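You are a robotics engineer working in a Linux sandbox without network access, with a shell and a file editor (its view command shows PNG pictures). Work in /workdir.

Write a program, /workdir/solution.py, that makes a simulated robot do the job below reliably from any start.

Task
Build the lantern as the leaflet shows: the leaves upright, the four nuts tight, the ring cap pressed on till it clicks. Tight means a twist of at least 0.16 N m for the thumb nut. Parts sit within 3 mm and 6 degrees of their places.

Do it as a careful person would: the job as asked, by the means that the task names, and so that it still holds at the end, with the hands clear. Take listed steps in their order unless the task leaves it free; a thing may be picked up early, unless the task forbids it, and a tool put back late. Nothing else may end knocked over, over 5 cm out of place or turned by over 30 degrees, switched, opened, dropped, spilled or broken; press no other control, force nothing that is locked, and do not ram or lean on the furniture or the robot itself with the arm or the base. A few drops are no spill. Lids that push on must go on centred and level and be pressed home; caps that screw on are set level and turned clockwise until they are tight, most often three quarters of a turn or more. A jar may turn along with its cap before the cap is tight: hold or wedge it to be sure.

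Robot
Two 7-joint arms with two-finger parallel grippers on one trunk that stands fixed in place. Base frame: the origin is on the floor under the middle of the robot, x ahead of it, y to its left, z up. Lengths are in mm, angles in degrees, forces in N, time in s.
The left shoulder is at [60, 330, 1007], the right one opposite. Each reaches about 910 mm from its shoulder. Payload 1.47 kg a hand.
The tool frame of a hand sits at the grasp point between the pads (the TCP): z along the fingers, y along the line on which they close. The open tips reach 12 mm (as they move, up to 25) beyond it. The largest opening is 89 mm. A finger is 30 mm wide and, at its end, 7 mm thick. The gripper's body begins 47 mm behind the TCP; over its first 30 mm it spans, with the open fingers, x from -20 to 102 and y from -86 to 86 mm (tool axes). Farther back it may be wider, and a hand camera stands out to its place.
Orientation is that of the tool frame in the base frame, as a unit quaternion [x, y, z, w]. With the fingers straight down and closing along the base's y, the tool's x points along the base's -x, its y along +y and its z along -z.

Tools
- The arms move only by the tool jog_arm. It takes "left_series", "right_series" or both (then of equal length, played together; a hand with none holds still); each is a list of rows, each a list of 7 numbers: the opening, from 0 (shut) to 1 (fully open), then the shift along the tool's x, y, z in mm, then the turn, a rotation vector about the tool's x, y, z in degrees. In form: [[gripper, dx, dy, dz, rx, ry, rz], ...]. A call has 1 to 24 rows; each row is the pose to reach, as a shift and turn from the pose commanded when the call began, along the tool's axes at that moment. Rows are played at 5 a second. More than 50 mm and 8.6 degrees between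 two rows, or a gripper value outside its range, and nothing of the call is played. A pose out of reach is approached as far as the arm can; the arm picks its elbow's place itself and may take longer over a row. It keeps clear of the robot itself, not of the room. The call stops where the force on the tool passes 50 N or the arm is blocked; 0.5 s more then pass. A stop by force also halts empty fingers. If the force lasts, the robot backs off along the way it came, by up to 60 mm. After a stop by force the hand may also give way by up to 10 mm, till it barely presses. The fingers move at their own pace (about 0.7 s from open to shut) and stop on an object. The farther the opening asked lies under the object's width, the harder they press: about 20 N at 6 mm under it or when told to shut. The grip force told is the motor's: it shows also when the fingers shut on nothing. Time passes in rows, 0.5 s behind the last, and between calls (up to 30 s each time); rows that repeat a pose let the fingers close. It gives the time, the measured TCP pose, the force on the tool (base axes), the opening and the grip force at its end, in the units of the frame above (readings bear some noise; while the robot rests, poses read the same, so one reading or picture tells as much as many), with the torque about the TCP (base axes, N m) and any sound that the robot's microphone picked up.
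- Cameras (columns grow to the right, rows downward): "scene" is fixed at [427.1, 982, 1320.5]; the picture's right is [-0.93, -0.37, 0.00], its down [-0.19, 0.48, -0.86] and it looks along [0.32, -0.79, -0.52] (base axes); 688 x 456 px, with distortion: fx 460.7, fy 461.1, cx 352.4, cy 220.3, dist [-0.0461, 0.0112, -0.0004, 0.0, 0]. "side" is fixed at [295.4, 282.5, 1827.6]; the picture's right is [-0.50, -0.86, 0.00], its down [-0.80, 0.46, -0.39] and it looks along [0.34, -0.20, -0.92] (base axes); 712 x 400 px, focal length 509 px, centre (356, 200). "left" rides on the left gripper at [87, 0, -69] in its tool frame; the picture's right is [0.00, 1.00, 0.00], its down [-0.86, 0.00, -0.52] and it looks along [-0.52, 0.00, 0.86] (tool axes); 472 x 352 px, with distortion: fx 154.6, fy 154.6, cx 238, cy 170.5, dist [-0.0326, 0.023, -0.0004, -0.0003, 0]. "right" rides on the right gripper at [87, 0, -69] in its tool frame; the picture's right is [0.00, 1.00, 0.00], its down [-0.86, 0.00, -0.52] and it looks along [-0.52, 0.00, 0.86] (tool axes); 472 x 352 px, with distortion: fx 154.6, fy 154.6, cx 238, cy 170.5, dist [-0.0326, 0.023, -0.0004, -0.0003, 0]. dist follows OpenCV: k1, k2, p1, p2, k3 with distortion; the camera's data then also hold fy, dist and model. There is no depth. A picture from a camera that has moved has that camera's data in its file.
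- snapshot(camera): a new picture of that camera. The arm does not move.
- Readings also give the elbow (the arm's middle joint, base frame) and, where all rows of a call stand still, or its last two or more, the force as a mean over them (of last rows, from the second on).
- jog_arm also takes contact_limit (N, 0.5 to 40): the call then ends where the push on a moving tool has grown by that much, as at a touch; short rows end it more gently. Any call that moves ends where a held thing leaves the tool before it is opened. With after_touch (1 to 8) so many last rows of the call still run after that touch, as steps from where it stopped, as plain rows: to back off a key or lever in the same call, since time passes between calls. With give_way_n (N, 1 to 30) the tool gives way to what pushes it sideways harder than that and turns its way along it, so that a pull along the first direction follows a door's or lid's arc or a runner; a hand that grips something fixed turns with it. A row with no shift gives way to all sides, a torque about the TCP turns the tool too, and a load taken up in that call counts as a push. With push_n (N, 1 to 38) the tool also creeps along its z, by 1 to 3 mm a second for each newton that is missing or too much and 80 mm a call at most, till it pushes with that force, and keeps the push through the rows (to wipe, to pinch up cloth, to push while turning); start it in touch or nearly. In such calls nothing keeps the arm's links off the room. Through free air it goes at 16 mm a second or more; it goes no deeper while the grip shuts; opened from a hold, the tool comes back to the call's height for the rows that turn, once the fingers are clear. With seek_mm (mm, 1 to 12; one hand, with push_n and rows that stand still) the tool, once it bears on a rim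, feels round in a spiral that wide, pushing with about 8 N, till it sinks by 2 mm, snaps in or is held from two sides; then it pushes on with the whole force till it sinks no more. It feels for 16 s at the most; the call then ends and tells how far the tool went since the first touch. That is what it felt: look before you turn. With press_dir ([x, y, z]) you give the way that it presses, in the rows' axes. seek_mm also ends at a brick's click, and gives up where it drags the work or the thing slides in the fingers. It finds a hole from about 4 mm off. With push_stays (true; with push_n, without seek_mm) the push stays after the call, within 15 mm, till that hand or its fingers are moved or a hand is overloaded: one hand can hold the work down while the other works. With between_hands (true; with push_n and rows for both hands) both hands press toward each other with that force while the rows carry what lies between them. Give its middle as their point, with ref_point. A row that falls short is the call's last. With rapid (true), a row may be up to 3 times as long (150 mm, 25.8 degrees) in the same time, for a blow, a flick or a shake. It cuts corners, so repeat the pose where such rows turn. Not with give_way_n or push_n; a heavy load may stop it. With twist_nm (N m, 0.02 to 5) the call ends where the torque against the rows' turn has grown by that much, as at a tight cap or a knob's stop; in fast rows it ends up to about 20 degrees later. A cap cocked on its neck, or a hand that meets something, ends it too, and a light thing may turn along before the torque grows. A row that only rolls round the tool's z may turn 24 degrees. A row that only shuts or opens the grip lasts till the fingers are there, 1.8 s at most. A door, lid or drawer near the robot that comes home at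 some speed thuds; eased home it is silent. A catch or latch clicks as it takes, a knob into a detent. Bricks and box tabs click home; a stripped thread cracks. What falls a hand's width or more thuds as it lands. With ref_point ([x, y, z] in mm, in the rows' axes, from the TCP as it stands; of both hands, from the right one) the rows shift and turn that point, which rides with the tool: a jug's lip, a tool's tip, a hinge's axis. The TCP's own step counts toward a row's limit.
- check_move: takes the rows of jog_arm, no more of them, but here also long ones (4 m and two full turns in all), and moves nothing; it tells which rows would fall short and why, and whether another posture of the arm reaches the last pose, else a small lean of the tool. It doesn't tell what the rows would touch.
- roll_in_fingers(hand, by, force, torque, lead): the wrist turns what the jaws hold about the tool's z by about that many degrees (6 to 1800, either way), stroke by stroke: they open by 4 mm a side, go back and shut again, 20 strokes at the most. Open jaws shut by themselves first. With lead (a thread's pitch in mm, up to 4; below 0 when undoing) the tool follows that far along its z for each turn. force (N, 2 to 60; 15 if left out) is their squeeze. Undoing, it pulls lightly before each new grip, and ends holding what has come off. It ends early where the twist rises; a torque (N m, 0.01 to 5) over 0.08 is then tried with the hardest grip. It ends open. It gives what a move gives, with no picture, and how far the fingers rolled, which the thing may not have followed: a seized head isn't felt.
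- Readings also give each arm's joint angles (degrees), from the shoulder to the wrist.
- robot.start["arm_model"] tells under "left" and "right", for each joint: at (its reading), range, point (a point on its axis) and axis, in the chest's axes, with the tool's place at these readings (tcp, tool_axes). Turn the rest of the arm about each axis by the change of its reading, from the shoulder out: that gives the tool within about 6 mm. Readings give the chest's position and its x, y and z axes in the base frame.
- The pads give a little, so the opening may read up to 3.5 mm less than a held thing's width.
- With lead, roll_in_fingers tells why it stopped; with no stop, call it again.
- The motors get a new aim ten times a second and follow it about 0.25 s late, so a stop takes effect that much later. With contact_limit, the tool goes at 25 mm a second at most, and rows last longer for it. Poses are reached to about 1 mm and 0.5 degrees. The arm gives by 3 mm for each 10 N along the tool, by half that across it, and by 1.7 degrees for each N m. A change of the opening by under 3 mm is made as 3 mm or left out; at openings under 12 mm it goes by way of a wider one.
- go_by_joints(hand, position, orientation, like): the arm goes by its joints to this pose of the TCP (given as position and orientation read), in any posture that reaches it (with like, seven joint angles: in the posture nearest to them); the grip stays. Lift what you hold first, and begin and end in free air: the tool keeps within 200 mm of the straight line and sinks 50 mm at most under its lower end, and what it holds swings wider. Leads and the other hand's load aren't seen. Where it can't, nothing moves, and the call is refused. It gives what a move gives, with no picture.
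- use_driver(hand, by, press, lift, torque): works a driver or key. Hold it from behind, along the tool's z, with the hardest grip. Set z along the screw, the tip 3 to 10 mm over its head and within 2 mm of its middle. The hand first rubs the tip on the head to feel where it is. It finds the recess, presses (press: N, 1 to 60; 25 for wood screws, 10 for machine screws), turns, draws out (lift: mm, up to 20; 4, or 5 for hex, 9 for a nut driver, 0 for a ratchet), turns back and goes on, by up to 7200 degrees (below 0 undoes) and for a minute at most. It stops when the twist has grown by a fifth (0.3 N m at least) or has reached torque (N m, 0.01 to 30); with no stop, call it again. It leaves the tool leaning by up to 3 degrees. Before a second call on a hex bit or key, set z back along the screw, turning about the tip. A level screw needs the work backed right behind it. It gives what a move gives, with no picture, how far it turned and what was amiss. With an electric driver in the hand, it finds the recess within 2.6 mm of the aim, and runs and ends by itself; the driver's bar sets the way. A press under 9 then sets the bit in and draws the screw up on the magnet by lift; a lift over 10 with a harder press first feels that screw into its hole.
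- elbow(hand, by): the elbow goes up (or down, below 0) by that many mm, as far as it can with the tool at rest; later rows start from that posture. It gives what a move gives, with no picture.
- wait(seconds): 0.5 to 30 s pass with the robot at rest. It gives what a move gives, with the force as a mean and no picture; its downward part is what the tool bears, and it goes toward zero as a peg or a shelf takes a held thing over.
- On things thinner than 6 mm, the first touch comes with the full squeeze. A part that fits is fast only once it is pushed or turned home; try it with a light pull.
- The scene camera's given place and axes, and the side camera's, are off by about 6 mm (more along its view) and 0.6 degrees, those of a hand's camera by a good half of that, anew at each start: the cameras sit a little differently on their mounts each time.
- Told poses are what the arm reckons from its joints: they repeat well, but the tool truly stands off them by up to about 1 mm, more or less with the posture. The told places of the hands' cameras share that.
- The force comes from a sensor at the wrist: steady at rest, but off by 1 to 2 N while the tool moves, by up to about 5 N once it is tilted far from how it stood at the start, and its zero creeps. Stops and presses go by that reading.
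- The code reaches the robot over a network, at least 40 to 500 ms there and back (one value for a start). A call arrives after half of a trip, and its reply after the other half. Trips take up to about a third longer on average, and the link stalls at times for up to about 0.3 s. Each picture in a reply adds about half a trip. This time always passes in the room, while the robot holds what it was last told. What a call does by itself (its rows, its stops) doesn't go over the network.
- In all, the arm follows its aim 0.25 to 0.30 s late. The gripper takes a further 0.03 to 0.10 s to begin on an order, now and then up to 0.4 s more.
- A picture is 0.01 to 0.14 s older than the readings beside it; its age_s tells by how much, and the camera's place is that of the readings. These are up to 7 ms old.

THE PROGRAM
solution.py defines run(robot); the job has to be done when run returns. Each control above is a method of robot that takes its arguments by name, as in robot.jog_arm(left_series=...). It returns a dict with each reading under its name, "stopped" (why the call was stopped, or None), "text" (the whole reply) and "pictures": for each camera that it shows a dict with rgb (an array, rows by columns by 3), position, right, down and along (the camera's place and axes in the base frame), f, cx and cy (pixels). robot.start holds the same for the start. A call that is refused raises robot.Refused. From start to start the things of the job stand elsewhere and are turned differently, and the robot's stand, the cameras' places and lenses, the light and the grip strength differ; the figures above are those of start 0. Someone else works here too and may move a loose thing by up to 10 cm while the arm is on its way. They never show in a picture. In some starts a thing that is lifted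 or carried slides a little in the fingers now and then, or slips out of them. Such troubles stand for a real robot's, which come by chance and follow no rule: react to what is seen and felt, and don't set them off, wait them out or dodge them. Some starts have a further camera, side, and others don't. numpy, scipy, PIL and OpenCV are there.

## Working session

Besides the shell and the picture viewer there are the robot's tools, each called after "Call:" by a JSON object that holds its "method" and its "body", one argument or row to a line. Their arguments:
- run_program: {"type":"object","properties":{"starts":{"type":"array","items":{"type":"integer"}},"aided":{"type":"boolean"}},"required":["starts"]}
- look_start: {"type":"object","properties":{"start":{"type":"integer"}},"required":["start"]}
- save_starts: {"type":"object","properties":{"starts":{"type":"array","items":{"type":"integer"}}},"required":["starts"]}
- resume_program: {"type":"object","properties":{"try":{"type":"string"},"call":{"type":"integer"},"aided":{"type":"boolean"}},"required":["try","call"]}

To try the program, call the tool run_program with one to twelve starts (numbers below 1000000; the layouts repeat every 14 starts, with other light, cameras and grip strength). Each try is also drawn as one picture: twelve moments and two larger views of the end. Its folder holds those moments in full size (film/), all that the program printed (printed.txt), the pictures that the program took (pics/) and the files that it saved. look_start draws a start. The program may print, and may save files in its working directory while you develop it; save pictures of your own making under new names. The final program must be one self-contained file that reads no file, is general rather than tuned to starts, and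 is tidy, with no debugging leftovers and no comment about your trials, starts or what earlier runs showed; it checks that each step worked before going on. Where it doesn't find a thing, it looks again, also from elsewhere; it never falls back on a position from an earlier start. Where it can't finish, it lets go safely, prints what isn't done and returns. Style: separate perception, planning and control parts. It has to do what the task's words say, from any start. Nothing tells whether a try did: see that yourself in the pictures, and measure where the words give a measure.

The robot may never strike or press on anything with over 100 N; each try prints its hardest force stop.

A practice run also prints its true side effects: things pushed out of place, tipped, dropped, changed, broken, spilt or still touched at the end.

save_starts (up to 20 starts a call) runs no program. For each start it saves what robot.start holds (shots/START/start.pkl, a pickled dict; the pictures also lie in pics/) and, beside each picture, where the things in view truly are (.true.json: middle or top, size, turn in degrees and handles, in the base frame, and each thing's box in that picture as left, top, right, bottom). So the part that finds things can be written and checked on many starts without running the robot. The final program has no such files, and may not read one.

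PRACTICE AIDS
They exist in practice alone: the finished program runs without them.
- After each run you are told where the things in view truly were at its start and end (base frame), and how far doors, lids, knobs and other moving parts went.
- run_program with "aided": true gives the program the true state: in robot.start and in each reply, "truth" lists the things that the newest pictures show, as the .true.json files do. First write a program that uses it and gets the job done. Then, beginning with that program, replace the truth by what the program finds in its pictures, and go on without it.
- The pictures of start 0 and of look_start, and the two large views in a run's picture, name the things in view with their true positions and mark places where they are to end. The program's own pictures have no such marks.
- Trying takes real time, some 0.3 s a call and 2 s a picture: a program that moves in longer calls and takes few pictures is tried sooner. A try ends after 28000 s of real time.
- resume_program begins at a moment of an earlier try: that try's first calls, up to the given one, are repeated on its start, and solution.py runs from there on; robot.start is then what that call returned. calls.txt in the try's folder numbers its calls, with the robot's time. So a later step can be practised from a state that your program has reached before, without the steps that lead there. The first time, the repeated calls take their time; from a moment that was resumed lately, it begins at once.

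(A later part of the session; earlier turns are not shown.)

```bash
cd /workdir && cat src/20_see.py
```

```text
# ======================================================================================
# Perception: pictures, and fitting shapes to their edges
# ======================================================================================

def ramp(values, low, high):
    return np.clip((values - low) / (high - low), 0, 1)


def structure_tensor(image):
    smooth = cv2.GaussianBlur(image, (0, 0), 0.8)
    dx, dy = (cv2.Sobel(smooth, -1, *order, scale=0.125) for order in ((1, 0), (0, 1)))
    return np.dstack([(dx * dx).sum(2), (dx * dy).sum(2), (dy * dy).sum(2)])


class Camera:
    """What is learnt about one camera: how it sits off its told place, and the table's colour in it."""

    def __init__(self, name):
        self.name, self.offset, self.table_tint = name, np.eye(4), None


def told_pose(picture):
    u, _, v = np.linalg.svd(np.array([picture["right"], picture["down"], picture["along"]]).T)
    return pose(picture["position"], u @ v)


class View:
    """One picture, with the poses and openings of both hands at its time."""

    def __init__(self, camera, picture, tools, openings):
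        self.camera, self.tools, self.openings = camera, tools, openings
        self.told, self.nudge = told_pose(picture), np.eye(4)
        self.focal = np.array([picture["f"], picture.get("fy", picture["f"])])
        self.centre = np.array([picture["cx"], picture["cy"]]) - 0.5
        self.lens = np.asarray(picture.get("dist", np.zeros(5)), float)
        self.image = cv2.GaussianBlur(picture["rgb"].astype(np.float32), (0, 0), 0.5)
        self.size = np.array(self.image.shape[1::-1])
        self.maps = {}

    @property
    def pose(self):
        return self.told @ self.camera.offset @ self.nudge

    def pixels(self, local):
        """Pixels of points that are given in the camera's frame."""
        flat = np.clip(local[:, :2] / np.maximum(local[:, 2:], 1e-3), -2.2, 2.2)
        x, y = flat[:, 0], flat[:, 1]
        k1, k2, p1, p2, k3 = self.lens
        rr = x * x + y * y
        r2 = np.minimum(rr, 1.3 * ((self.size / 2 / self.focal) ** 2).sum())
        gain = 1 + r2 * (k1 + r2 * (k2 + r2 * k3))
        bent = np.stack([x * gain + 2 * p1 * x * y + p2 * (rr + 2 * x * x),
                         y * gain + 2 * p2 * x * y + p1 * (rr + 2 * y * y)], 1)
        return bent * self.focal + self.centre

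    def project(self, points, border=2):
        """Pixels of points of the room, and which of them lie in the picture."""
        local = apply(inverse(self.pose), points)
        pixels = self.pixels(local)
        return pixels, (local[:, 2] > 10) & ((pixels >= border) & (pixels <= self.size - 1 - border)).all(1)

    def obstacles(self, parts, clear=("film",)):
        """Triples of (owner, pose, solid) for the grippers and for the parts, but for what can be seen through."""
        found = [(None, self.tools[side], solid) for side in self.tools for solid in gripper_solids(self.openings[side])]
        found += [(None, self.tools[side], HAND_CAMERA) for side in self.tools if side != self.camera.name]
        for part in parts:
            where = part.pose_in(self.tools)
            found += [(part, where, solid) for solid in part.shape.solids if solid.material not in clear]
        return found

    def sees(self, points, obstacles, owner=None):
        """Which points lie in the picture with nothing in front of them."""
        seen, eye = self.project(points, 4)[1], self.pose[:3, 3]
        frame = None
        for part, where, solid in obstacles:
            if where is not frame:
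                frame, back = where, inverse(where)
                local, local_eye = apply(back, points), apply(back, eye)
            seen &= ~solid.hides(local, local_eye, -0.5 if part is owner and part else 1.5)
        return seen

    def uncovered(self, parts, grow=3.0):
        """Mask of the pixels that show neither a gripper nor one of the parts."""
        mask, back = np.ones(self.image.shape[:2], np.uint8), inverse(self.pose)
        for _, where, solid in self.obstacles(parts, clear=()):
            local = apply(back @ where, solid.hull(grow))
            if local[:, 2].max() > 20:
                local[:, 2] = np.maximum(local[:, 2], 5)
                cv2.fillConvexPoly(mask, cv2.convexHull(np.round(self.pixels(local)).astype(np.int32)), 0)
        return mask.astype(np.float32)

    def read(self, picture, pixels):
        """Values of a picture or map at pixels, given in an array of any shape."""
        flat = np.asarray(pixels, np.float32).reshape(-1, 2)
        padded = np.zeros((-(-max(len(flat), 1) // 256) * 256, 2), np.float32)
        padded[:len(flat)] = flat
        values = cv2.remap(picture, padded.reshape(-1, 256, 2), None, cv2.INTER_LINEAR, borderMode=cv2.BORDER_REPLICATE)
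        return values.reshape(len(padded), -1)[:len(flat)].reshape(pixels.shape[:-1] + picture.shape[2:])

    def tints(self):
        """Redness, yellowness and lightness of each pixel, as logarithms."""
        r, g, b = np.log(cv2.GaussianBlur(self.image, (0, 0), 0.6) + 6).transpose(2, 0, 1)
        return np.dstack([r - g, g - b, g])

    def map(self, name):
        """How much each pixel looks like a material (0 to 1); colours are taken against the table's."""
        if not self.maps:
            tints = self.tints()
            like_table = np.abs(tints[..., :2] - self.camera.table_tint[:2]).sum(2) < 0.05
            like_table &= tints[..., 2] > self.camera.table_tint[2] - 0.7
            table = np.median(tints[like_table], 0) if like_table.sum() > 500 else self.camera.table_tint
            red, yellow, light = (tints - table).astype(np.float32).transpose(2, 0, 1)
            lit = ramp(light, -1.9, -1.5)
            leaf = ramp(red - yellow, 0.2, 0.32) * ramp(red, 0.35, 0.45)
            self.maps = {
                "light": light,
                "table": ramp(np.abs(red) + np.abs(yellow) - 0.15 * np.minimum(-light, 0.5).clip(0), 0.09, 0.05)
                * ramp(light, -0.9, -0.6),
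                "paper": ramp(yellow, -0.06, -0.11) * ramp(red, -0.14, -0.09) * ramp(light, -0.6, -0.35),
                "wood": ramp(red, 0.11, 0.18) * ramp(red, 0.44, 0.36) * ramp(yellow, 0.36, 0.25)
                * ramp(light, -0.2, -0.45) * lit,
                "brass": np.maximum(ramp(yellow - 0.9 * red, 0.08, 0.22) * lit,
                                    ramp(light, 0.15, 0.3) * ramp(yellow - red, 0.03, 0.1)),
                "copper": ramp(red, 0.28, 0.38) * ramp(yellow, 0.12, 0.24) * ramp(yellow - red, 0.2, 0.08),
                "amber": np.maximum(ramp(yellow, 0.17, 0.3) * ramp(red, 0.12, 0.19), leaf),
                "leaf": leaf,
                "hole": ramp(light, -0.5, -1.6),
                "tensor": structure_tensor(self.image),
            }
        return self.maps.get(name)


def learn_table_tint(camera, views):
    """The table's colour in this camera: the commonest one where the table top is expected."""
    spots = np.array([(x, y, TABLE) for x in range(520, 920, 10) for y in range(-400, 560, 10)], float)
    tints = []
    for view in views:
        pixels, inside = view.project(spots)
        inside &= view.read(view.uncovered([]), pixels) > 0.9
        tints.append(view.read(view.tints(), pixels[inside]))
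    tints = np.vstack(tints)
    tints = tints[tints[:, 2] > np.percentile(tints[:, 2], 30)]
    tint = np.median(tints, 0)
    for width in (0.15, 0.08, 0.05):
        tint = np.median(tints[np.abs(tints[:, :2] - tint[:2]).sum(1) < width], 0)
    camera.table_tint = tint


class Edges:
    """Where the outline of a part is expected in a view, and how far from there the picture's edges lie."""

    def __init__(self, view, part, obstacles, reach):
        where, back = part.pose_in(view.tools), inverse(view.pose)
        eye = apply(inverse(where), view.pose[:3, 3])
        groups = part.shape.outline(eye, 2.5 * np.linalg.norm(eye) / view.focal[0])
        samples = np.vstack([edge for _, edge in groups] or [np.zeros((0, 9))])
        materials = np.repeat([material for material, _ in groups], [len(edge) for _, edge in groups])
        seen = view.sees(apply(where, samples[:, :3]), obstacles, part)
        samples, materials = samples[seen], materials[seen]
        self.view, self.part, self.count, self.materials = view, part, len(samples), materials
        self.points = apply(where, samples[:, :3])
        self.local = apply(back, self.points)
        self.pixels = view.pixels(self.local)
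        image_of = lambda vectors: view.pixels(self.local + vectors @ (back @ where)[:3, :3].T) - self.pixels
        along = unit(image_of(samples[:, 3:6]))
        across = along[:, ::-1] * (1, -1)
        self.across = across * np.where((across * image_of(samples[:, 6:])).sum(1) < 0, -1, 1)[:, None]
        self.miss, self.weight = self.search(along, reach) if self.count else (np.zeros(0), np.zeros(0))

    def search(self, along, reach):
        view, steps = self.view, np.arange(-reach - 2, reach + 2.01, 0.5)
        line = self.pixels[:, None] + self.across[:, None] * steps[None, :, None]
        profile = np.mean([view.read(view.image, line + k * along[:, None]) for k in (-1, 0, 1)], 0)
        contrast = np.linalg.norm(profile[:, 4:] - profile[:, :-4], axis=2)
        steps, line = steps[2:-2], line[:, 2:-2]
        fits = np.ones_like(contrast)
        for material in set(self.materials):
            chosen = self.materials == material
            if view.map(material) is not None:
                inner, outer = (view.read(view.map(material), line[chosen] + k * self.across[chosen, None]) for k in (-2, 2))
                fits[chosen] = 0.25 + 0.75 * ramp(inner - outer, 0.0, 0.5)
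        peaks = np.zeros_like(contrast)
        peaks[:, 1:-1] = (contrast[:, 1:-1] >= contrast[:, :-2]) & (contrast[:, 1:-1] > contrast[:, 2:])
        merit = peaks * np.sqrt(contrast) * fits * np.exp(-0.5 * (steps / (reach + 0.5)) ** 2)
        rows, best = np.arange(self.count), np.clip(merit.argmax(1), 1, len(steps) - 2)
        before, peak, after = (contrast[rows, best + k] for k in (-1, 0, 1))
        miss = steps[best] + np.clip(0.25 * (before - after) / np.minimum(before - 2 * peak + after, -1e-6), -0.25, 0.25)
        full = np.where(self.materials == "wax", 22.0, 45.0)
        weight = ramp(peak / full, 0.2, 1.0) * fits[rows, best] * (merit.max(1) > 0)
        return miss, weight * np.where(self.materials == "steel", 0.4, 1.0)

    def slopes(self):
        """Change of each sample's place across its edge for each mm that it moves in the camera's frame."""
        return np.stack([((self.view.pixels(self.local + 0.01 * axis) - self.pixels) * self.across).sum(1) * 100
                         for axis in np.eye(3)], 1)


def twist_rows(points, slopes):
    """Derivatives by a shift (mm) and by a turn (degrees) about the origin."""
    return np.hstack([slopes, np.radians(np.cross(points, slopes))])


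RIGID = (0, 0, 0, 0, 0, 0)
ON_TABLE = (15, 15, 0, 0, 0, 15)
ARM_SLACK = (0.35, 0.35, 0.35, 0.05, 0.05, 0.05)
MOUNT_SLACK = (4, 4, 4, 0.4, 0.4, 0.4)


def fit(views, freedom, scenery=(), reaches=(6, 3, 1.5, 1.5), slack=None, calibrate=False):
    """Move parts till their outlines lie on the edges in the views.

    `freedom` gives for each part how far it may be off: three shifts and three turns along its own axes.
    `slack` gives the same for the views that may move; with `calibrate` the cameras' seats are fitted too. `scenery` may hide the parts.
    """
    unknowns = dict(freedom)
    unknowns.update(slack or {})
    unknowns.update({view.camera: MOUNT_SLACK for view in views if calibrate})
    column = {thing: slice(6 * i, 6 * i + 6) for i, thing in enumerate(unknowns)}
    stiffness = np.maximum(np.concatenate([np.asarray(s, float) for s in unknowns.values()]), 1e-4) ** -2
    moved, everything = np.zeros(len(stiffness)), list(dict.fromkeys([*freedom, *scenery]))
    for reach in reaches:
        blocks = []
        for view in views:
            obstacles = view.obstacles(everything)
            for part in freedom:
                edges = Edges(view, part, obstacles, reach)
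                if edges.count < 3:
                    continue
                slopes = edges.slopes()
                frame = part.pose_in(view.tools) @ part.own_axes()
                rows = {part: twist_rows(apply(inverse(frame), edges.points), slopes @ view.pose[:3, :3].T @ frame[:3, :3])}
                rows.update({thing: -twist_rows(edges.local, slopes) for thing in (view, view.camera) if thing in column})
                columns = np.concatenate([np.arange(len(moved))[column[thing]] for thing in rows])
                blocks.append((columns, np.hstack(list(rows.values())), edges.miss, edges.weight))
        step = np.zeros(len(moved))
        for scale in (reach, reach / 2, reach / 3, reach / 3):
            normal, pull = np.diag(stiffness), -stiffness * moved
            for columns, J, miss, weight in blocks:
                w = 1.5 * weight / (1 + ((miss - J @ step[columns]) / scale) ** 2) ** 2
                normal[np.ix_(columns, columns)] += J.T @ (J * w[:, None])
                pull[columns] += J.T @ (w * miss)
            step = np.linalg.solve(normal, pull)
        moved += step
        for thing in unknowns:
            change = pose(step[column[thing]][:3], turn(step[column[thing]][3:]))
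            if isinstance(thing, Part):
                thing.pose = thing.pose @ thing.own_axes() @ change @ inverse(thing.own_axes())
            elif isinstance(thing, View):
                thing.nudge = thing.nudge @ change
            else:
                thing.offset = thing.offset @ change


def support(views, part, scenery=()):
    """The share of the part's visible outline that the pictures bear out."""
    found = count = 0
    for view in views:
        edges = Edges(view, part, view.obstacles(dict.fromkeys([part, *scenery])), 2.5)
        used = edges.materials != "steel"
        found += (ramp(edges.weight, 0.1, 0.4) * ramp(np.abs(edges.miss), 1.3, 0.7))[used].sum()
        count += used.sum()
    return found / max(count, 12)
```

```bash
cd /workdir && cat src/30_find.py src/35_scene.py
```

```text
# ======================================================================================
# Perception: finding the parts and the free table top
# ======================================================================================

WHOLE_TABLE = ((420, 1020), (-720, 860))


class Overhead:
    """What the views agree on in level slices of the room, on a grid seen from above."""

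    def __init__(self, views, known, window=WHOLE_TABLE, cell=3.0):
        self.views, self.cell, self.layers, self.slices = views, cell, {}, {}
        self.masks = [view.uncovered(known) for view in views]
        self.x, self.y = np.meshgrid(*(np.arange(low, high, cell) for low, high in window), indexing="ij")

    def slice(self, height):
        """For each view: the cells that it shows, their pixels and the points themselves."""
        if height not in self.slices:
            points = np.stack([self.x.ravel(), self.y.ravel(), np.full(self.x.size, TABLE + height)], 1)
            self.slices[height] = []
            for view, mask in zip(self.views, self.masks):
                near = np.flatnonzero(np.linalg.norm(points - view.pose[:3, 3], axis=1) < 3.6 * view.focal[0])
                pixels, inside = view.project(points[near])
                inside &= view.read(mask, pixels) > 0.5
                self.slices[height].append((view, near[inside], pixels[inside].astype(np.float32), points[near[inside]]))
        return self.slices[height]

    def layer(self, feature, height, along=None):
        """Mean over the views of a material's map, or of the strength of edges that run `along`."""
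        key = (feature, height, along)
        if key not in self.layers:
            total, count = np.zeros((2, self.x.size), np.float32)
            for view, cells, pixels, points in self.slice(height):
                count[cells] += 1
                if along is None:
                    total[cells] += view.read(view.map(feature), pixels)
                    continue
                u, v = unit(view.project(points + along)[0] - pixels).T
                xx, xy, yy = view.read(view.map("tensor"), pixels).T
                lengthwise = np.maximum(xx * u * u + 2 * xy * u * v + yy * v * v, 0)
                crosswise = np.maximum(xx + yy - lengthwise, 0)
                total[cells] += ramp(np.sqrt(crosswise) - np.sqrt(lengthwise), 1.0, 6.0 if feature == "faint edge" else 12.0)
            self.layers[key] = (total / (count + 0.5)).reshape(self.x.shape)
        return self.layers[key]

    def match(self, probes, rest):
        """Score of a part at each cell, if it stands as the pose `rest` does at the origin."""
        score = np.zeros(self.x.shape, np.float32)
        for feature, weight, samples in probes:
            points = apply(rest, samples[:, :3])
            for point, tangent in zip(points, samples[:, 3:6] @ rest[:3, :3].T):
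                along = None
                if feature.endswith("edge"):
                    heading = round(np.degrees(np.arctan2(tangent[1], tangent[0])) / 15) * 15 % 180
                    along = tuple(UP if abs(tangent[2]) > 0.7 else direction(heading))
                shift = np.float32([[1, 0, -point[1] / self.cell], [0, 1, -point[0] / self.cell]])
                layer = self.layer(feature, round(point[2] / 2) * 2, along)
                score += weight / len(points) * cv2.warpAffine(layer, shift, layer.shape[::-1])
        return score

    def candidates(self, probes, rests, count, spacing):
        """The best places, as pairs of (score, pose)."""
        scores = np.array([self.match(probes, rest) for rest in rests])
        best, which, found = scores.max(0), scores.argmax(0), []
        for _ in range(count):
            i = np.unravel_index(best.argmax(), best.shape)
            found.append((float(best[i]), shifted(rests[which[i]], (self.x[i], self.y[i], TABLE))))
            best[np.hypot(self.x - self.x[i], self.y - self.y[i]) < spacing] = -9
        return found


def ring(radius, z):
    return circle_samples(z * UP, radius, 1e3)


def square(half, z, pitch=40):
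    corners = [np.array([a * half, b * half, z], float) for a, b in CORNERS]
    return np.vstack([line_samples(corners[k - 1], corners[k], pitch, UP) for k in range(4)])


def stroke(a, b, pitch):
    return line_samples(np.array(a, float), np.array(b, float), pitch, UP)


def plate_probes(z):
    return [("wood", 0.3, square(64, z)), ("wood", 0.3, square(73, z)),
            ("wood", -0.3, square(81, z)), ("wood", -0.3, square(90, z))]


# For each kind: what should (weight above 0) and should not show at points of its frame.
PROBES = {
    "base": plate_probes(22) + [("wood", 0.4, ring(20, 22))],
    "roof": plate_probes(10) + [("copper", 0.4, ring(28, 22))],
    "post": [("hole", 1.0, ring(1, 124)), ("hole", -1.0, ring(8, 124)), ("wood", 0.4, ring(8, 124)),
             ("edge", 0.4, square(12, 124, 8))],
    "pane": [("edge", 0.4, stroke((-49, 0, 118), (49, 0, 118), 10)),
             ("edge", 0.2, stroke((-49.5, 0, 34), (-49.5, 0, 114), 25)),
             ("edge", 0.2, stroke((49.5, 0, 34), (49.5, 0, 114), 25)),
             ("leaf", 0.3, stroke((-24, 0, 54), (24, 0, 54), 10)), ("amber", 0.1, stroke((-49, 0, 94), (49, 0, 94), 14))],
    "dish": [("brass", 0.6, ring(23, 20)), ("brass", 0.4, ring(12, 10)), ("brass", -1.0, ring(37, 10))],
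    "cap": [("copper", 1.0, ring(17, 10)), ("copper", -1.0, ring(35, 10))],
    "nut": [("brass", 1.0, ring(7, 14)), ("brass", -1.0, ring(20, 10))],
    "candle": [("faint edge", 0.8, ring(20.6, 70)), ("faint edge", -0.5, ring(12, 70)), ("table", 0.3, ring(12, 70)),
               ("light", 0.5, ring(15, 70)), ("table", -0.1, ring(30, 70))],
}
# For each kind: the least score and the least support with which it counts as found.
ENOUGH = {"base": (0.5, 0.5), "roof": (0.5, 0.5), "post": (0.5, 0.45), "pane": (0.35, 0.35),
          "dish": (0.35, 0.45), "cap": (0.35, 0.45), "nut": (0.3, 0.4), "candle": (0.3, 0.3)}
RACKED = ("post", "pane")
FREEDOM = {kind: ON_TABLE if SHAPES[kind].symmetry else (15, 15, 0, 0, 0, 0) for kind in PROBES}
FREEDOM.update(post=(15, 15, 0, 0.5, 0.5, 15), pane=(15, 15, 0, 1, 1, 15))
ASKEW = (15, 15, 6, 10, 10, 15)
# The hand that is about to take a pane sees it edge-on.
SEEN_FROM_THE_GRIP = dict(FREEDOM, pane=(0, 3, 0, 1, 0, 2))


def rack_under(part):
    """The piece of its rack that a racked part stands in."""
    return Part(part.kind + " rack", upright(*part.xy, TABLE, yaw_of(part.pose)))


def standing_poses(kind, height):
    yaws = {"base": range(0, 90, 4), "roof": range(0, 90, 4), "post": range(0, 90, 15), "pane": range(0, 180, 4)}
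    return [upright(0, 0, height, yaw) for yaw in yaws.get(kind, [0])]


def around(xy, reach):
    return tuple((centre - reach, centre + reach) for centre in xy)


def overlap(a, b):
    """Whether two parts would stand in each other."""
    return any(solid.gap(apply(inverse(q.pose) @ p.pose, [s.hull().mean(0) for s in p.shape.solids])).min() < 8
               for p, q in ((a, b), (b, a)) for solid in q.shape.solids)


def standing_over(things, height):
    """What of the things reaches over this height above the table."""
    remains = []
    for thing in things:
        solids = [s for s in thing.shape.solids if apply(thing.pose, s.hull())[:, 2].max() > TABLE + height + 2]
        if solids:
            remains.append(Part(thing.kind, thing.pose, Shape(solids)))
    return remains


def candidates(views, kind, count, known, height=0.0, window=WHOLE_TABLE):
    """Pairs of (score, part) for parts of a kind that may stand at `height` in what the known things leave unexplained."""
    known = standing_over(known, height)
    overhead = Overhead(views, known, window, 2.0 if kind == "post" else 3.0)
    places = overhead.candidates(PROBES[kind], standing_poses(kind, height), count + 3, 25)
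    return [(score, Part(kind, where)) for score, where in places
            if score >= ENOUGH[kind][0] and not any(overlap(Part(kind, where), other) for other in known)]


def settle(views, part, scenery, askew=False):
    """Fit a part that is placed roughly; `askew`, it may also lean or rest higher, if the pictures show
    that clearly. Gives its support."""
    if part.kind == "cap":
        orient_cap(views, part, scenery)
    trials = []
    for freedom, handicap in ((FREEDOM[part.kind], 0), (ASKEW, 0.12))[:1 + askew]:
        fit(views, {part: freedom}, scenery, (3, 2, 1.5))
        trials.append((support(views, part, scenery) - handicap, part.pose))
    backing, part.pose = max(trials, key=lambda trial: trial[0])
    return backing


def surest(sightings, wanted):
    """The best parts, of triples (score, support, part), that don't stand in each other."""
    parts = []
    for _, backing, part in sorted(sightings, key=lambda sighting: -sighting[0] - sighting[1]):
        log('  sighting', part.kind, p6(part.pose), 'score %.2f sup %.2f' % (_, backing))  # dev
        if backing >= ENOUGH[part.kind][1] and len(parts) < wanted and not any(overlap(part, other) for other in parts):
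            parts.append(part)
    return parts


def confirm(views, part, scenery, freedom=None, reaches=(3, 2, 1.5)):
    """Fit a part where it is expected. It keeps its old pose if the pictures don't bear the new one out."""
    expected = part.pose
    fit(views, {part: freedom or FREEDOM[part.kind]}, scenery, reaches)
    backing = support(views, part, scenery)
    log('  confirm', part.kind, p6(part.pose), 'moved', part.pose[:3, 3] - expected[:3, 3], 'sup %.2f' % backing)  # dev
    if backing < ENOUGH[part.kind][1]:
        part.pose = expected
    return backing >= ENOUGH[part.kind][1]


def groove_evidence(views, post, scenery):
    """For the four faces of a post: how much darker their middle is than their sides, and how well that is seen."""
    darkness, weight = np.zeros(4), np.zeros(4)
    heights, offsets = np.linspace(25, 115, 10), np.array([-8, -6.5, -1.5, 0, 1.5, 6.5, 8])
    for view in views:
        where, obstacles = post.pose_in(view.tools), view.obstacles(dict.fromkeys([post, *scenery]))
        eye = apply(inverse(where), view.pose[:3, 3])
        for face in range(4):
            normal = direction(90 * face)
            local = 12 * normal + heights[:, None, None] * UP + offsets[None, :, None] * np.cross(UP, normal)
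            points = apply(where, local.reshape(-1, 3))
            pixels = view.project(points)[0].reshape(len(heights), -1, 2)
            lengthwise = unit(np.gradient(pixels[:, 3], axis=0))
            span = np.abs(((pixels[:, -1] - pixels[:, 0]) * lengthwise[:, ::-1] * (1, -1)).sum(1))
            rows = view.sees(points, obstacles, post).reshape(len(heights), -1).all(1) & (span > 4)
            if eye @ normal > 20 and rows.any():
                light = view.read(view.map("light"), pixels[rows])
                dip = np.minimum(light[:, :2].max(1), light[:, 5:].max(1)) - light[:, 2:5].min(1)
                w = np.minimum(span[rows] - 3, 8) / 80
                darkness[face] += w @ np.clip(dip, 0, 0.4)
                weight[face] += w.sum()
    return darkness / np.maximum(weight, 1e-6), weight


def orient_post(views, post, scenery):
    """Turn the post's frame so that its grooves face +x and +y; gives the lead over the next best way."""
    darkness, weight = groove_evidence(views, post, scenery)
    grooved = np.clip((darkness - 0.11) / 0.08, -1, 1) * np.minimum(weight, 1)
    merit = grooved + np.roll(grooved, -1)
    post.pose = post.pose @ upright(0, 0, 0, 90 * merit.argmax())
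    return merit.max() - np.sort(merit)[-2]


def orient_cap(views, cap, scenery):
    """Turn the cap's frame so that its ring stands as it does in the pictures."""
    trials = [Part("cap", cap.pose @ upright(0, 0, 0, yaw)) for yaw in range(0, 180, 6)]
    scenery = [part for part in scenery if part is not cap]
    cap.pose = max(trials, key=lambda trial: support(views, trial, scenery)).pose


class TableTop:
    """The table's edges, and how high the things stand that are no part of the job."""

    def __init__(self, views, parts):
        overhead = Overhead(views, parts, cell=4.0)
        self.origin, self.cell, x, y = np.array([overhead.x[0, 0], overhead.y[0, 0]]), overhead.cell, overhead.x, overhead.y
        spots = np.array([part.xy for part in parts])
        across, along = (overhead.layer("faint edge", 0, tuple(direction(heading))) for heading in (90, 0))
        self.front = self.edge(across, x, y, spots[:, 0].min() - 10, spots[:, 1])
        self.right = self.edge(along, y, x, spots[:, 1].min() - 10, [self.front[0] + 20, self.front[0] + 400])
        self.left = self.edge(along, -y, x, -spots[:, 1].max() - 10, [self.front[0] + 20, self.front[0] + 400])
        paper = ndimage.binary_opening((overhead.layer("paper", 0) > 0.3) & (x > self.front[0] + 150)
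                                       & (self.inside(np.stack([x, y], -1)) > 10), iterations=2)
        leaflet = np.zeros(x.shape, np.uint8)
        if paper.any():
            labels = ndimage.label(ndimage.binary_dilation(paper, iterations=4))[0]
            cells = np.argwhere(paper & (labels == np.bincount(labels[paper]).argmax()))
            cv2.fillConvexPoly(leaflet, cv2.convexHull(cells[:, ::-1].astype(np.int32)), 1)
            leaflet = np.maximum.accumulate(leaflet, axis=0)
        leaflet[x > 1000] = 1
        self.leaflet = (ndimage.distance_transform_edt(1 - leaflet) - ndimage.distance_transform_edt(leaflet)) * self.cell

    def edge(self, strength, depth, run, limit, extent):
        """The line depth = offset + slope * run, short of `limit`, along which the edges are strongest."""
        cells = (run > np.min(extent)) & (run < np.max(extent)) & (depth < limit)
        best = (0.0, limit - 10, 0.0)
        for slope in np.linspace(-0.12, 0.12, 25):
            bins = np.round((limit + 150 - depth[cells] + slope * run[cells]) / self.cell).astype(int)
            votes = np.bincount(np.maximum(bins, 0), strength[cells], minlength=1)
            best = max(best, (votes.max(), limit + 150 - votes.argmax() * self.cell, slope))
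        return best[1:]

    def inside(self, points):
        """How far points lie within the table's edges."""
        x, y = points[..., 0], points[..., 1]
        return np.min([depth - offset - slope * run for (offset, slope), depth, run in
                       ((self.front, x, y), (self.right, y, x), (self.left, -y, x))], 0)

    def leaflet_gap(self, points):
        """How far points keep from the leaflet, which leans back from its foot."""
        cells = ((points[:, :2] - self.origin) / self.cell).T
        from_foot = ndimage.map_coordinates(self.leaflet, cells, order=1, mode="nearest")
        return 0.9 * from_foot + 0.4 * (points[:, 2] - TABLE)


# ======================================================================================
# Perception: the state of the job
# ======================================================================================

SEARCH_ORDER = ("roof", "post", "pane", "dish", "cap", "nut", "candle")
NEARLY_STILL = (2, 2, 0, 0, 0, 1)
NEAR_ITS_SEAT = (1, 1, 4, 0.5, 0.5, 3)
OTHER_ARM = (0.8, 0.8, 0.8, 0.15, 0.15, 0.15)


def in_hand_freedom(kind, swung=False):
    """How far a held part may be off. The hand that takes a pane can't see where along it the fingers are."""
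    along = 4 if kind == "pane" else 2 if swung else 1.2
    return along, 0.3, 1 if swung else 0.15, 0.1, 4 if swung else 0.1, 3 if kind in ("roof", "cap") else 0.1


class Scene:
    """What is known to stand on the table: the lantern as far as it is built, the loose parts and the racks."""

    def __init__(self):
        self.lantern, self.table, self.loose, self.racks = None, None, [], []
        self.open_seats = {kind: list(seats) for kind, seats in SEATS.items()}
        self.calibrated = False

    def parts(self):
        return [part for part in (self.lantern, *self.loose) if part]

    def things(self):
        return self.parts() + self.racks

    def supply(self, kind):
        return [part for part in self.loose if part.kind == kind]

    def lacking(self, kind):
        return len(self.open_seats[kind]) - len(self.supply(kind))

    def next_kind(self):
        return next((kind for kind, seats in self.open_seats.items() if seats), None)

    def top(self):
        """The height of the highest thing that may stand on the table."""
        return TABLE + (self.lantern.shape.height if self.lantern else ROD_TOP)

    def seat_under(self, part, tolerance=2.5):
        """The open seat on which a loose part rests, or None."""
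        for seat in self.open_seats[part.kind] if self.lantern else ():
            goal = raised(self.lantern.pose @ seat, RESTS_AT.get(part.kind, 0) / 2)
            if distance(part.pose, goal) < tolerance + RESTS_AT.get(part.kind, 0) / 2:
                return seat
        return None

    def add_to_lantern(self, part, seat):
        self.loose.remove(part)
        self.open_seats[part.kind] = [other for other in self.open_seats[part.kind] if distance(other, seat) > 1]
        self.lantern.shape = self.lantern.shape.joined(part.shape, seat)

    def update(self, views):
        """Bring all of this up to date with views of the whole table."""
        if not self.calibrated:
            self.calibrate(views)
        scenery = self.things()
        self.loose = [part for part in self.loose if self.seat_under(part, 30) is None and confirm(views, part, scenery)]
        self.find_lantern(views)
        for kind in filter(self.lacking, SEARCH_ORDER):
            self.search(views, kind)
        parts = self.parts()
        if parts:
            fit(views, {part: FREEDOM[part.kind] for part in parts}, self.racks, (2, 1.5),
                {view: ARM_SLACK for view in views}, calibrate=not self.calibrated)
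        if self.lantern and not self.calibrated:
            self.table, self.calibrated = TableTop(views, self.things()), True

    def calibrate(self, views):
        """A first fit of the cameras' seats, on the two big plates."""
        for camera in {view.camera for view in views}:
            camera.offset = np.eye(4)
            learn_table_tint(camera, [view for view in views if view.camera is camera])
        plates = []
        for kind in ("roof", "base"):
            plates += [part for _, part in candidates(views, kind, 1, plates)[:1]]
        if plates:
            fit(views, {part: ON_TABLE for part in plates}, (), (8, 5, 3, 2), calibrate=True)
        self.lantern = next((part for part in plates if part.kind == "base"), None)
        self.loose, self.racks = [part for part in plates if part.kind == "roof"], []

    def find_lantern(self, views):
        """Tells whether the views show the lantern, where it was or elsewhere."""
        others = self.loose + self.racks
        if self.lantern and confirm(views, self.lantern, others):
            return True
        plate, height = ("base", 0) if self.open_seats["roof"] else ("roof", ROOF_FOOT)
        trials = []
        for _, where in Overhead(views, others).candidates(PROBES[plate], standing_poses(plate, height), 2, 25):
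            for yaw in range(0, 360, 90):
                trial = Part("base", raised(where, -height) @ upright(0, 0, 0, yaw), self.lantern and self.lantern.shape)
                if confirm(views, trial, others):
                    turned = abs(wrap(yaw_of(trial.pose) - yaw_of((self.lantern or trial).pose)))
                    trials.append((support(views, trial, others) - turned / 3000, trial))
        if trials:
            found = max(trials, key=lambda pair: pair[0])[1]
            self.lantern = self.lantern or found
            self.lantern.pose = found.pose
        return bool(trials)

    def search(self, views, kind):
        """Look for the lacking parts of a kind: posts and panes in their rack, the others on the table.
        Once the work is under way, they may also have come to stand elsewhere."""
        wanted, sightings = self.lacking(kind), []
        if kind in RACKED:
            for _, first in candidates(views, kind, 1, self.parts(), RACK_FLOOR)[:1]:
                for score, part in candidates(views, kind, wanted, self.parts(), RACK_FLOOR, around(first.xy, 190)):
                    sightings.append((score, settle(views, part, self.things() + [rack_under(part)], self.calibrated), part))
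        if self.calibrated or kind not in RACKED:
            for height, window in self.floors() if self.calibrated else [(0, WHOLE_TABLE)]:
                for score, part in candidates(views, kind, wanted, self.things(), height, window):
                    sightings.append((score, settle(views, part, self.things(), self.calibrated), part))
        if self.calibrated and kind == self.next_kind():
            for seat in self.open_seats[kind]:
                part = Part(kind, raised(self.lantern.pose @ seat, RESTS_AT.get(kind, 0)))
                fit(views, {part: NEAR_ITS_SEAT}, self.things(), (3, 2, 1.5))
                sightings.append((support(views, part, self.things()),) * 2 + (part,))
        found = surest([each for each in sightings if not self.table or self.table.inside(each[2].xy) > 0], wanted)
        self.loose += found
        self.racks += [rack_under(part) for part in found if abs(part.pose[2, 3] - TABLE - RACK_FLOOR) < 1 and kind in RACKED]

    def floors(self):
        """Pairs of (height, window) for the table and for the other level tops that a part may stand on."""
        floors = [(0, WHOLE_TABLE)]
        for thing in self.things():
            for top in (s for s in thing.shape.solids if isinstance(s, Box) and s.half[:2].min() > 30):
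                x, y, z = apply(thing.pose, top.centre + top.half * UP)
                floors.append((z - TABLE, around((x, y), np.hypot(*top.half[:2]))))
        return floors

    def gauge(self, own, watching, load, shaken):
        """Fit a held part and the lantern together, in the view from the holding hand and in those from
        the other one. A post or pane counts as held fast unless the pictures show that it has swung; if it
        has been `shaken`, they need show it less clearly. Gives the support of both."""
        views, start, axes, scenery = [own] + watching, load.pose, load.own_axes(), self.things()
        slack = {view: OTHER_ARM for view in watching}
        before = self.lantern.pose  # dev
        fit(views, {self.lantern: NEARLY_STILL}, scenery, (5, 3, 1.5), slack)
        trials = []
        for swing in (None, 0, -6, 6) if load.kind in RACKED else (None,):
            load.pose = start @ axes @ pose(rotation=turn((0, swing or 0, 0))) @ inverse(axes)
            freedom = in_hand_freedom(load.kind, swing is not None)
            fit(views, {load: freedom}, scenery, (4, 2, 1.5))
            handicap = 0 if swing is None else 0.03 if shaken else 0.15
            trials.append((support(views, load, scenery) - handicap, freedom, load.pose))
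        _, freedom, load.pose = max(trials, key=lambda trial: trial[0])
        fit(views, {load: freedom, self.lantern: NEARLY_STILL}, scenery, (2, 1.5), slack)
        backing = [support(views, part, scenery) for part in (load, self.lantern)]
        log('  gauge', np.argmax([t[0] for t in trials]), 'part', p6(inverse(axes) @ inverse(start) @ load.pose @ axes), 'base', p6(inverse(before) @ self.lantern.pose), 'sup', np.array(backing), np.array([t[0] for t in trials]))  # dev
        return backing

    def seen_on_seat(self, views, part, seat):
        """Whether the views show a part in its place on the lantern."""
        part.pose = self.lantern.pose @ seat
        scenery = self.things()
        fit(views, {self.lantern: NEARLY_STILL}, scenery, (2, 1.5), {view: OTHER_ARM for view in views[1:]})
        part.pose = self.lantern.pose @ seat
        fit(views, {part: (0.5, 0.5, 0.5, 0.3, 0.3, 1)}, scenery, (3, 2, 1.5))
        log('  on_seat', p6(inverse(self.lantern.pose @ seat) @ part.pose), 'sup %.2f' % support(views, part, scenery))  # dev
        return support(views, part, scenery) > 0.2
```

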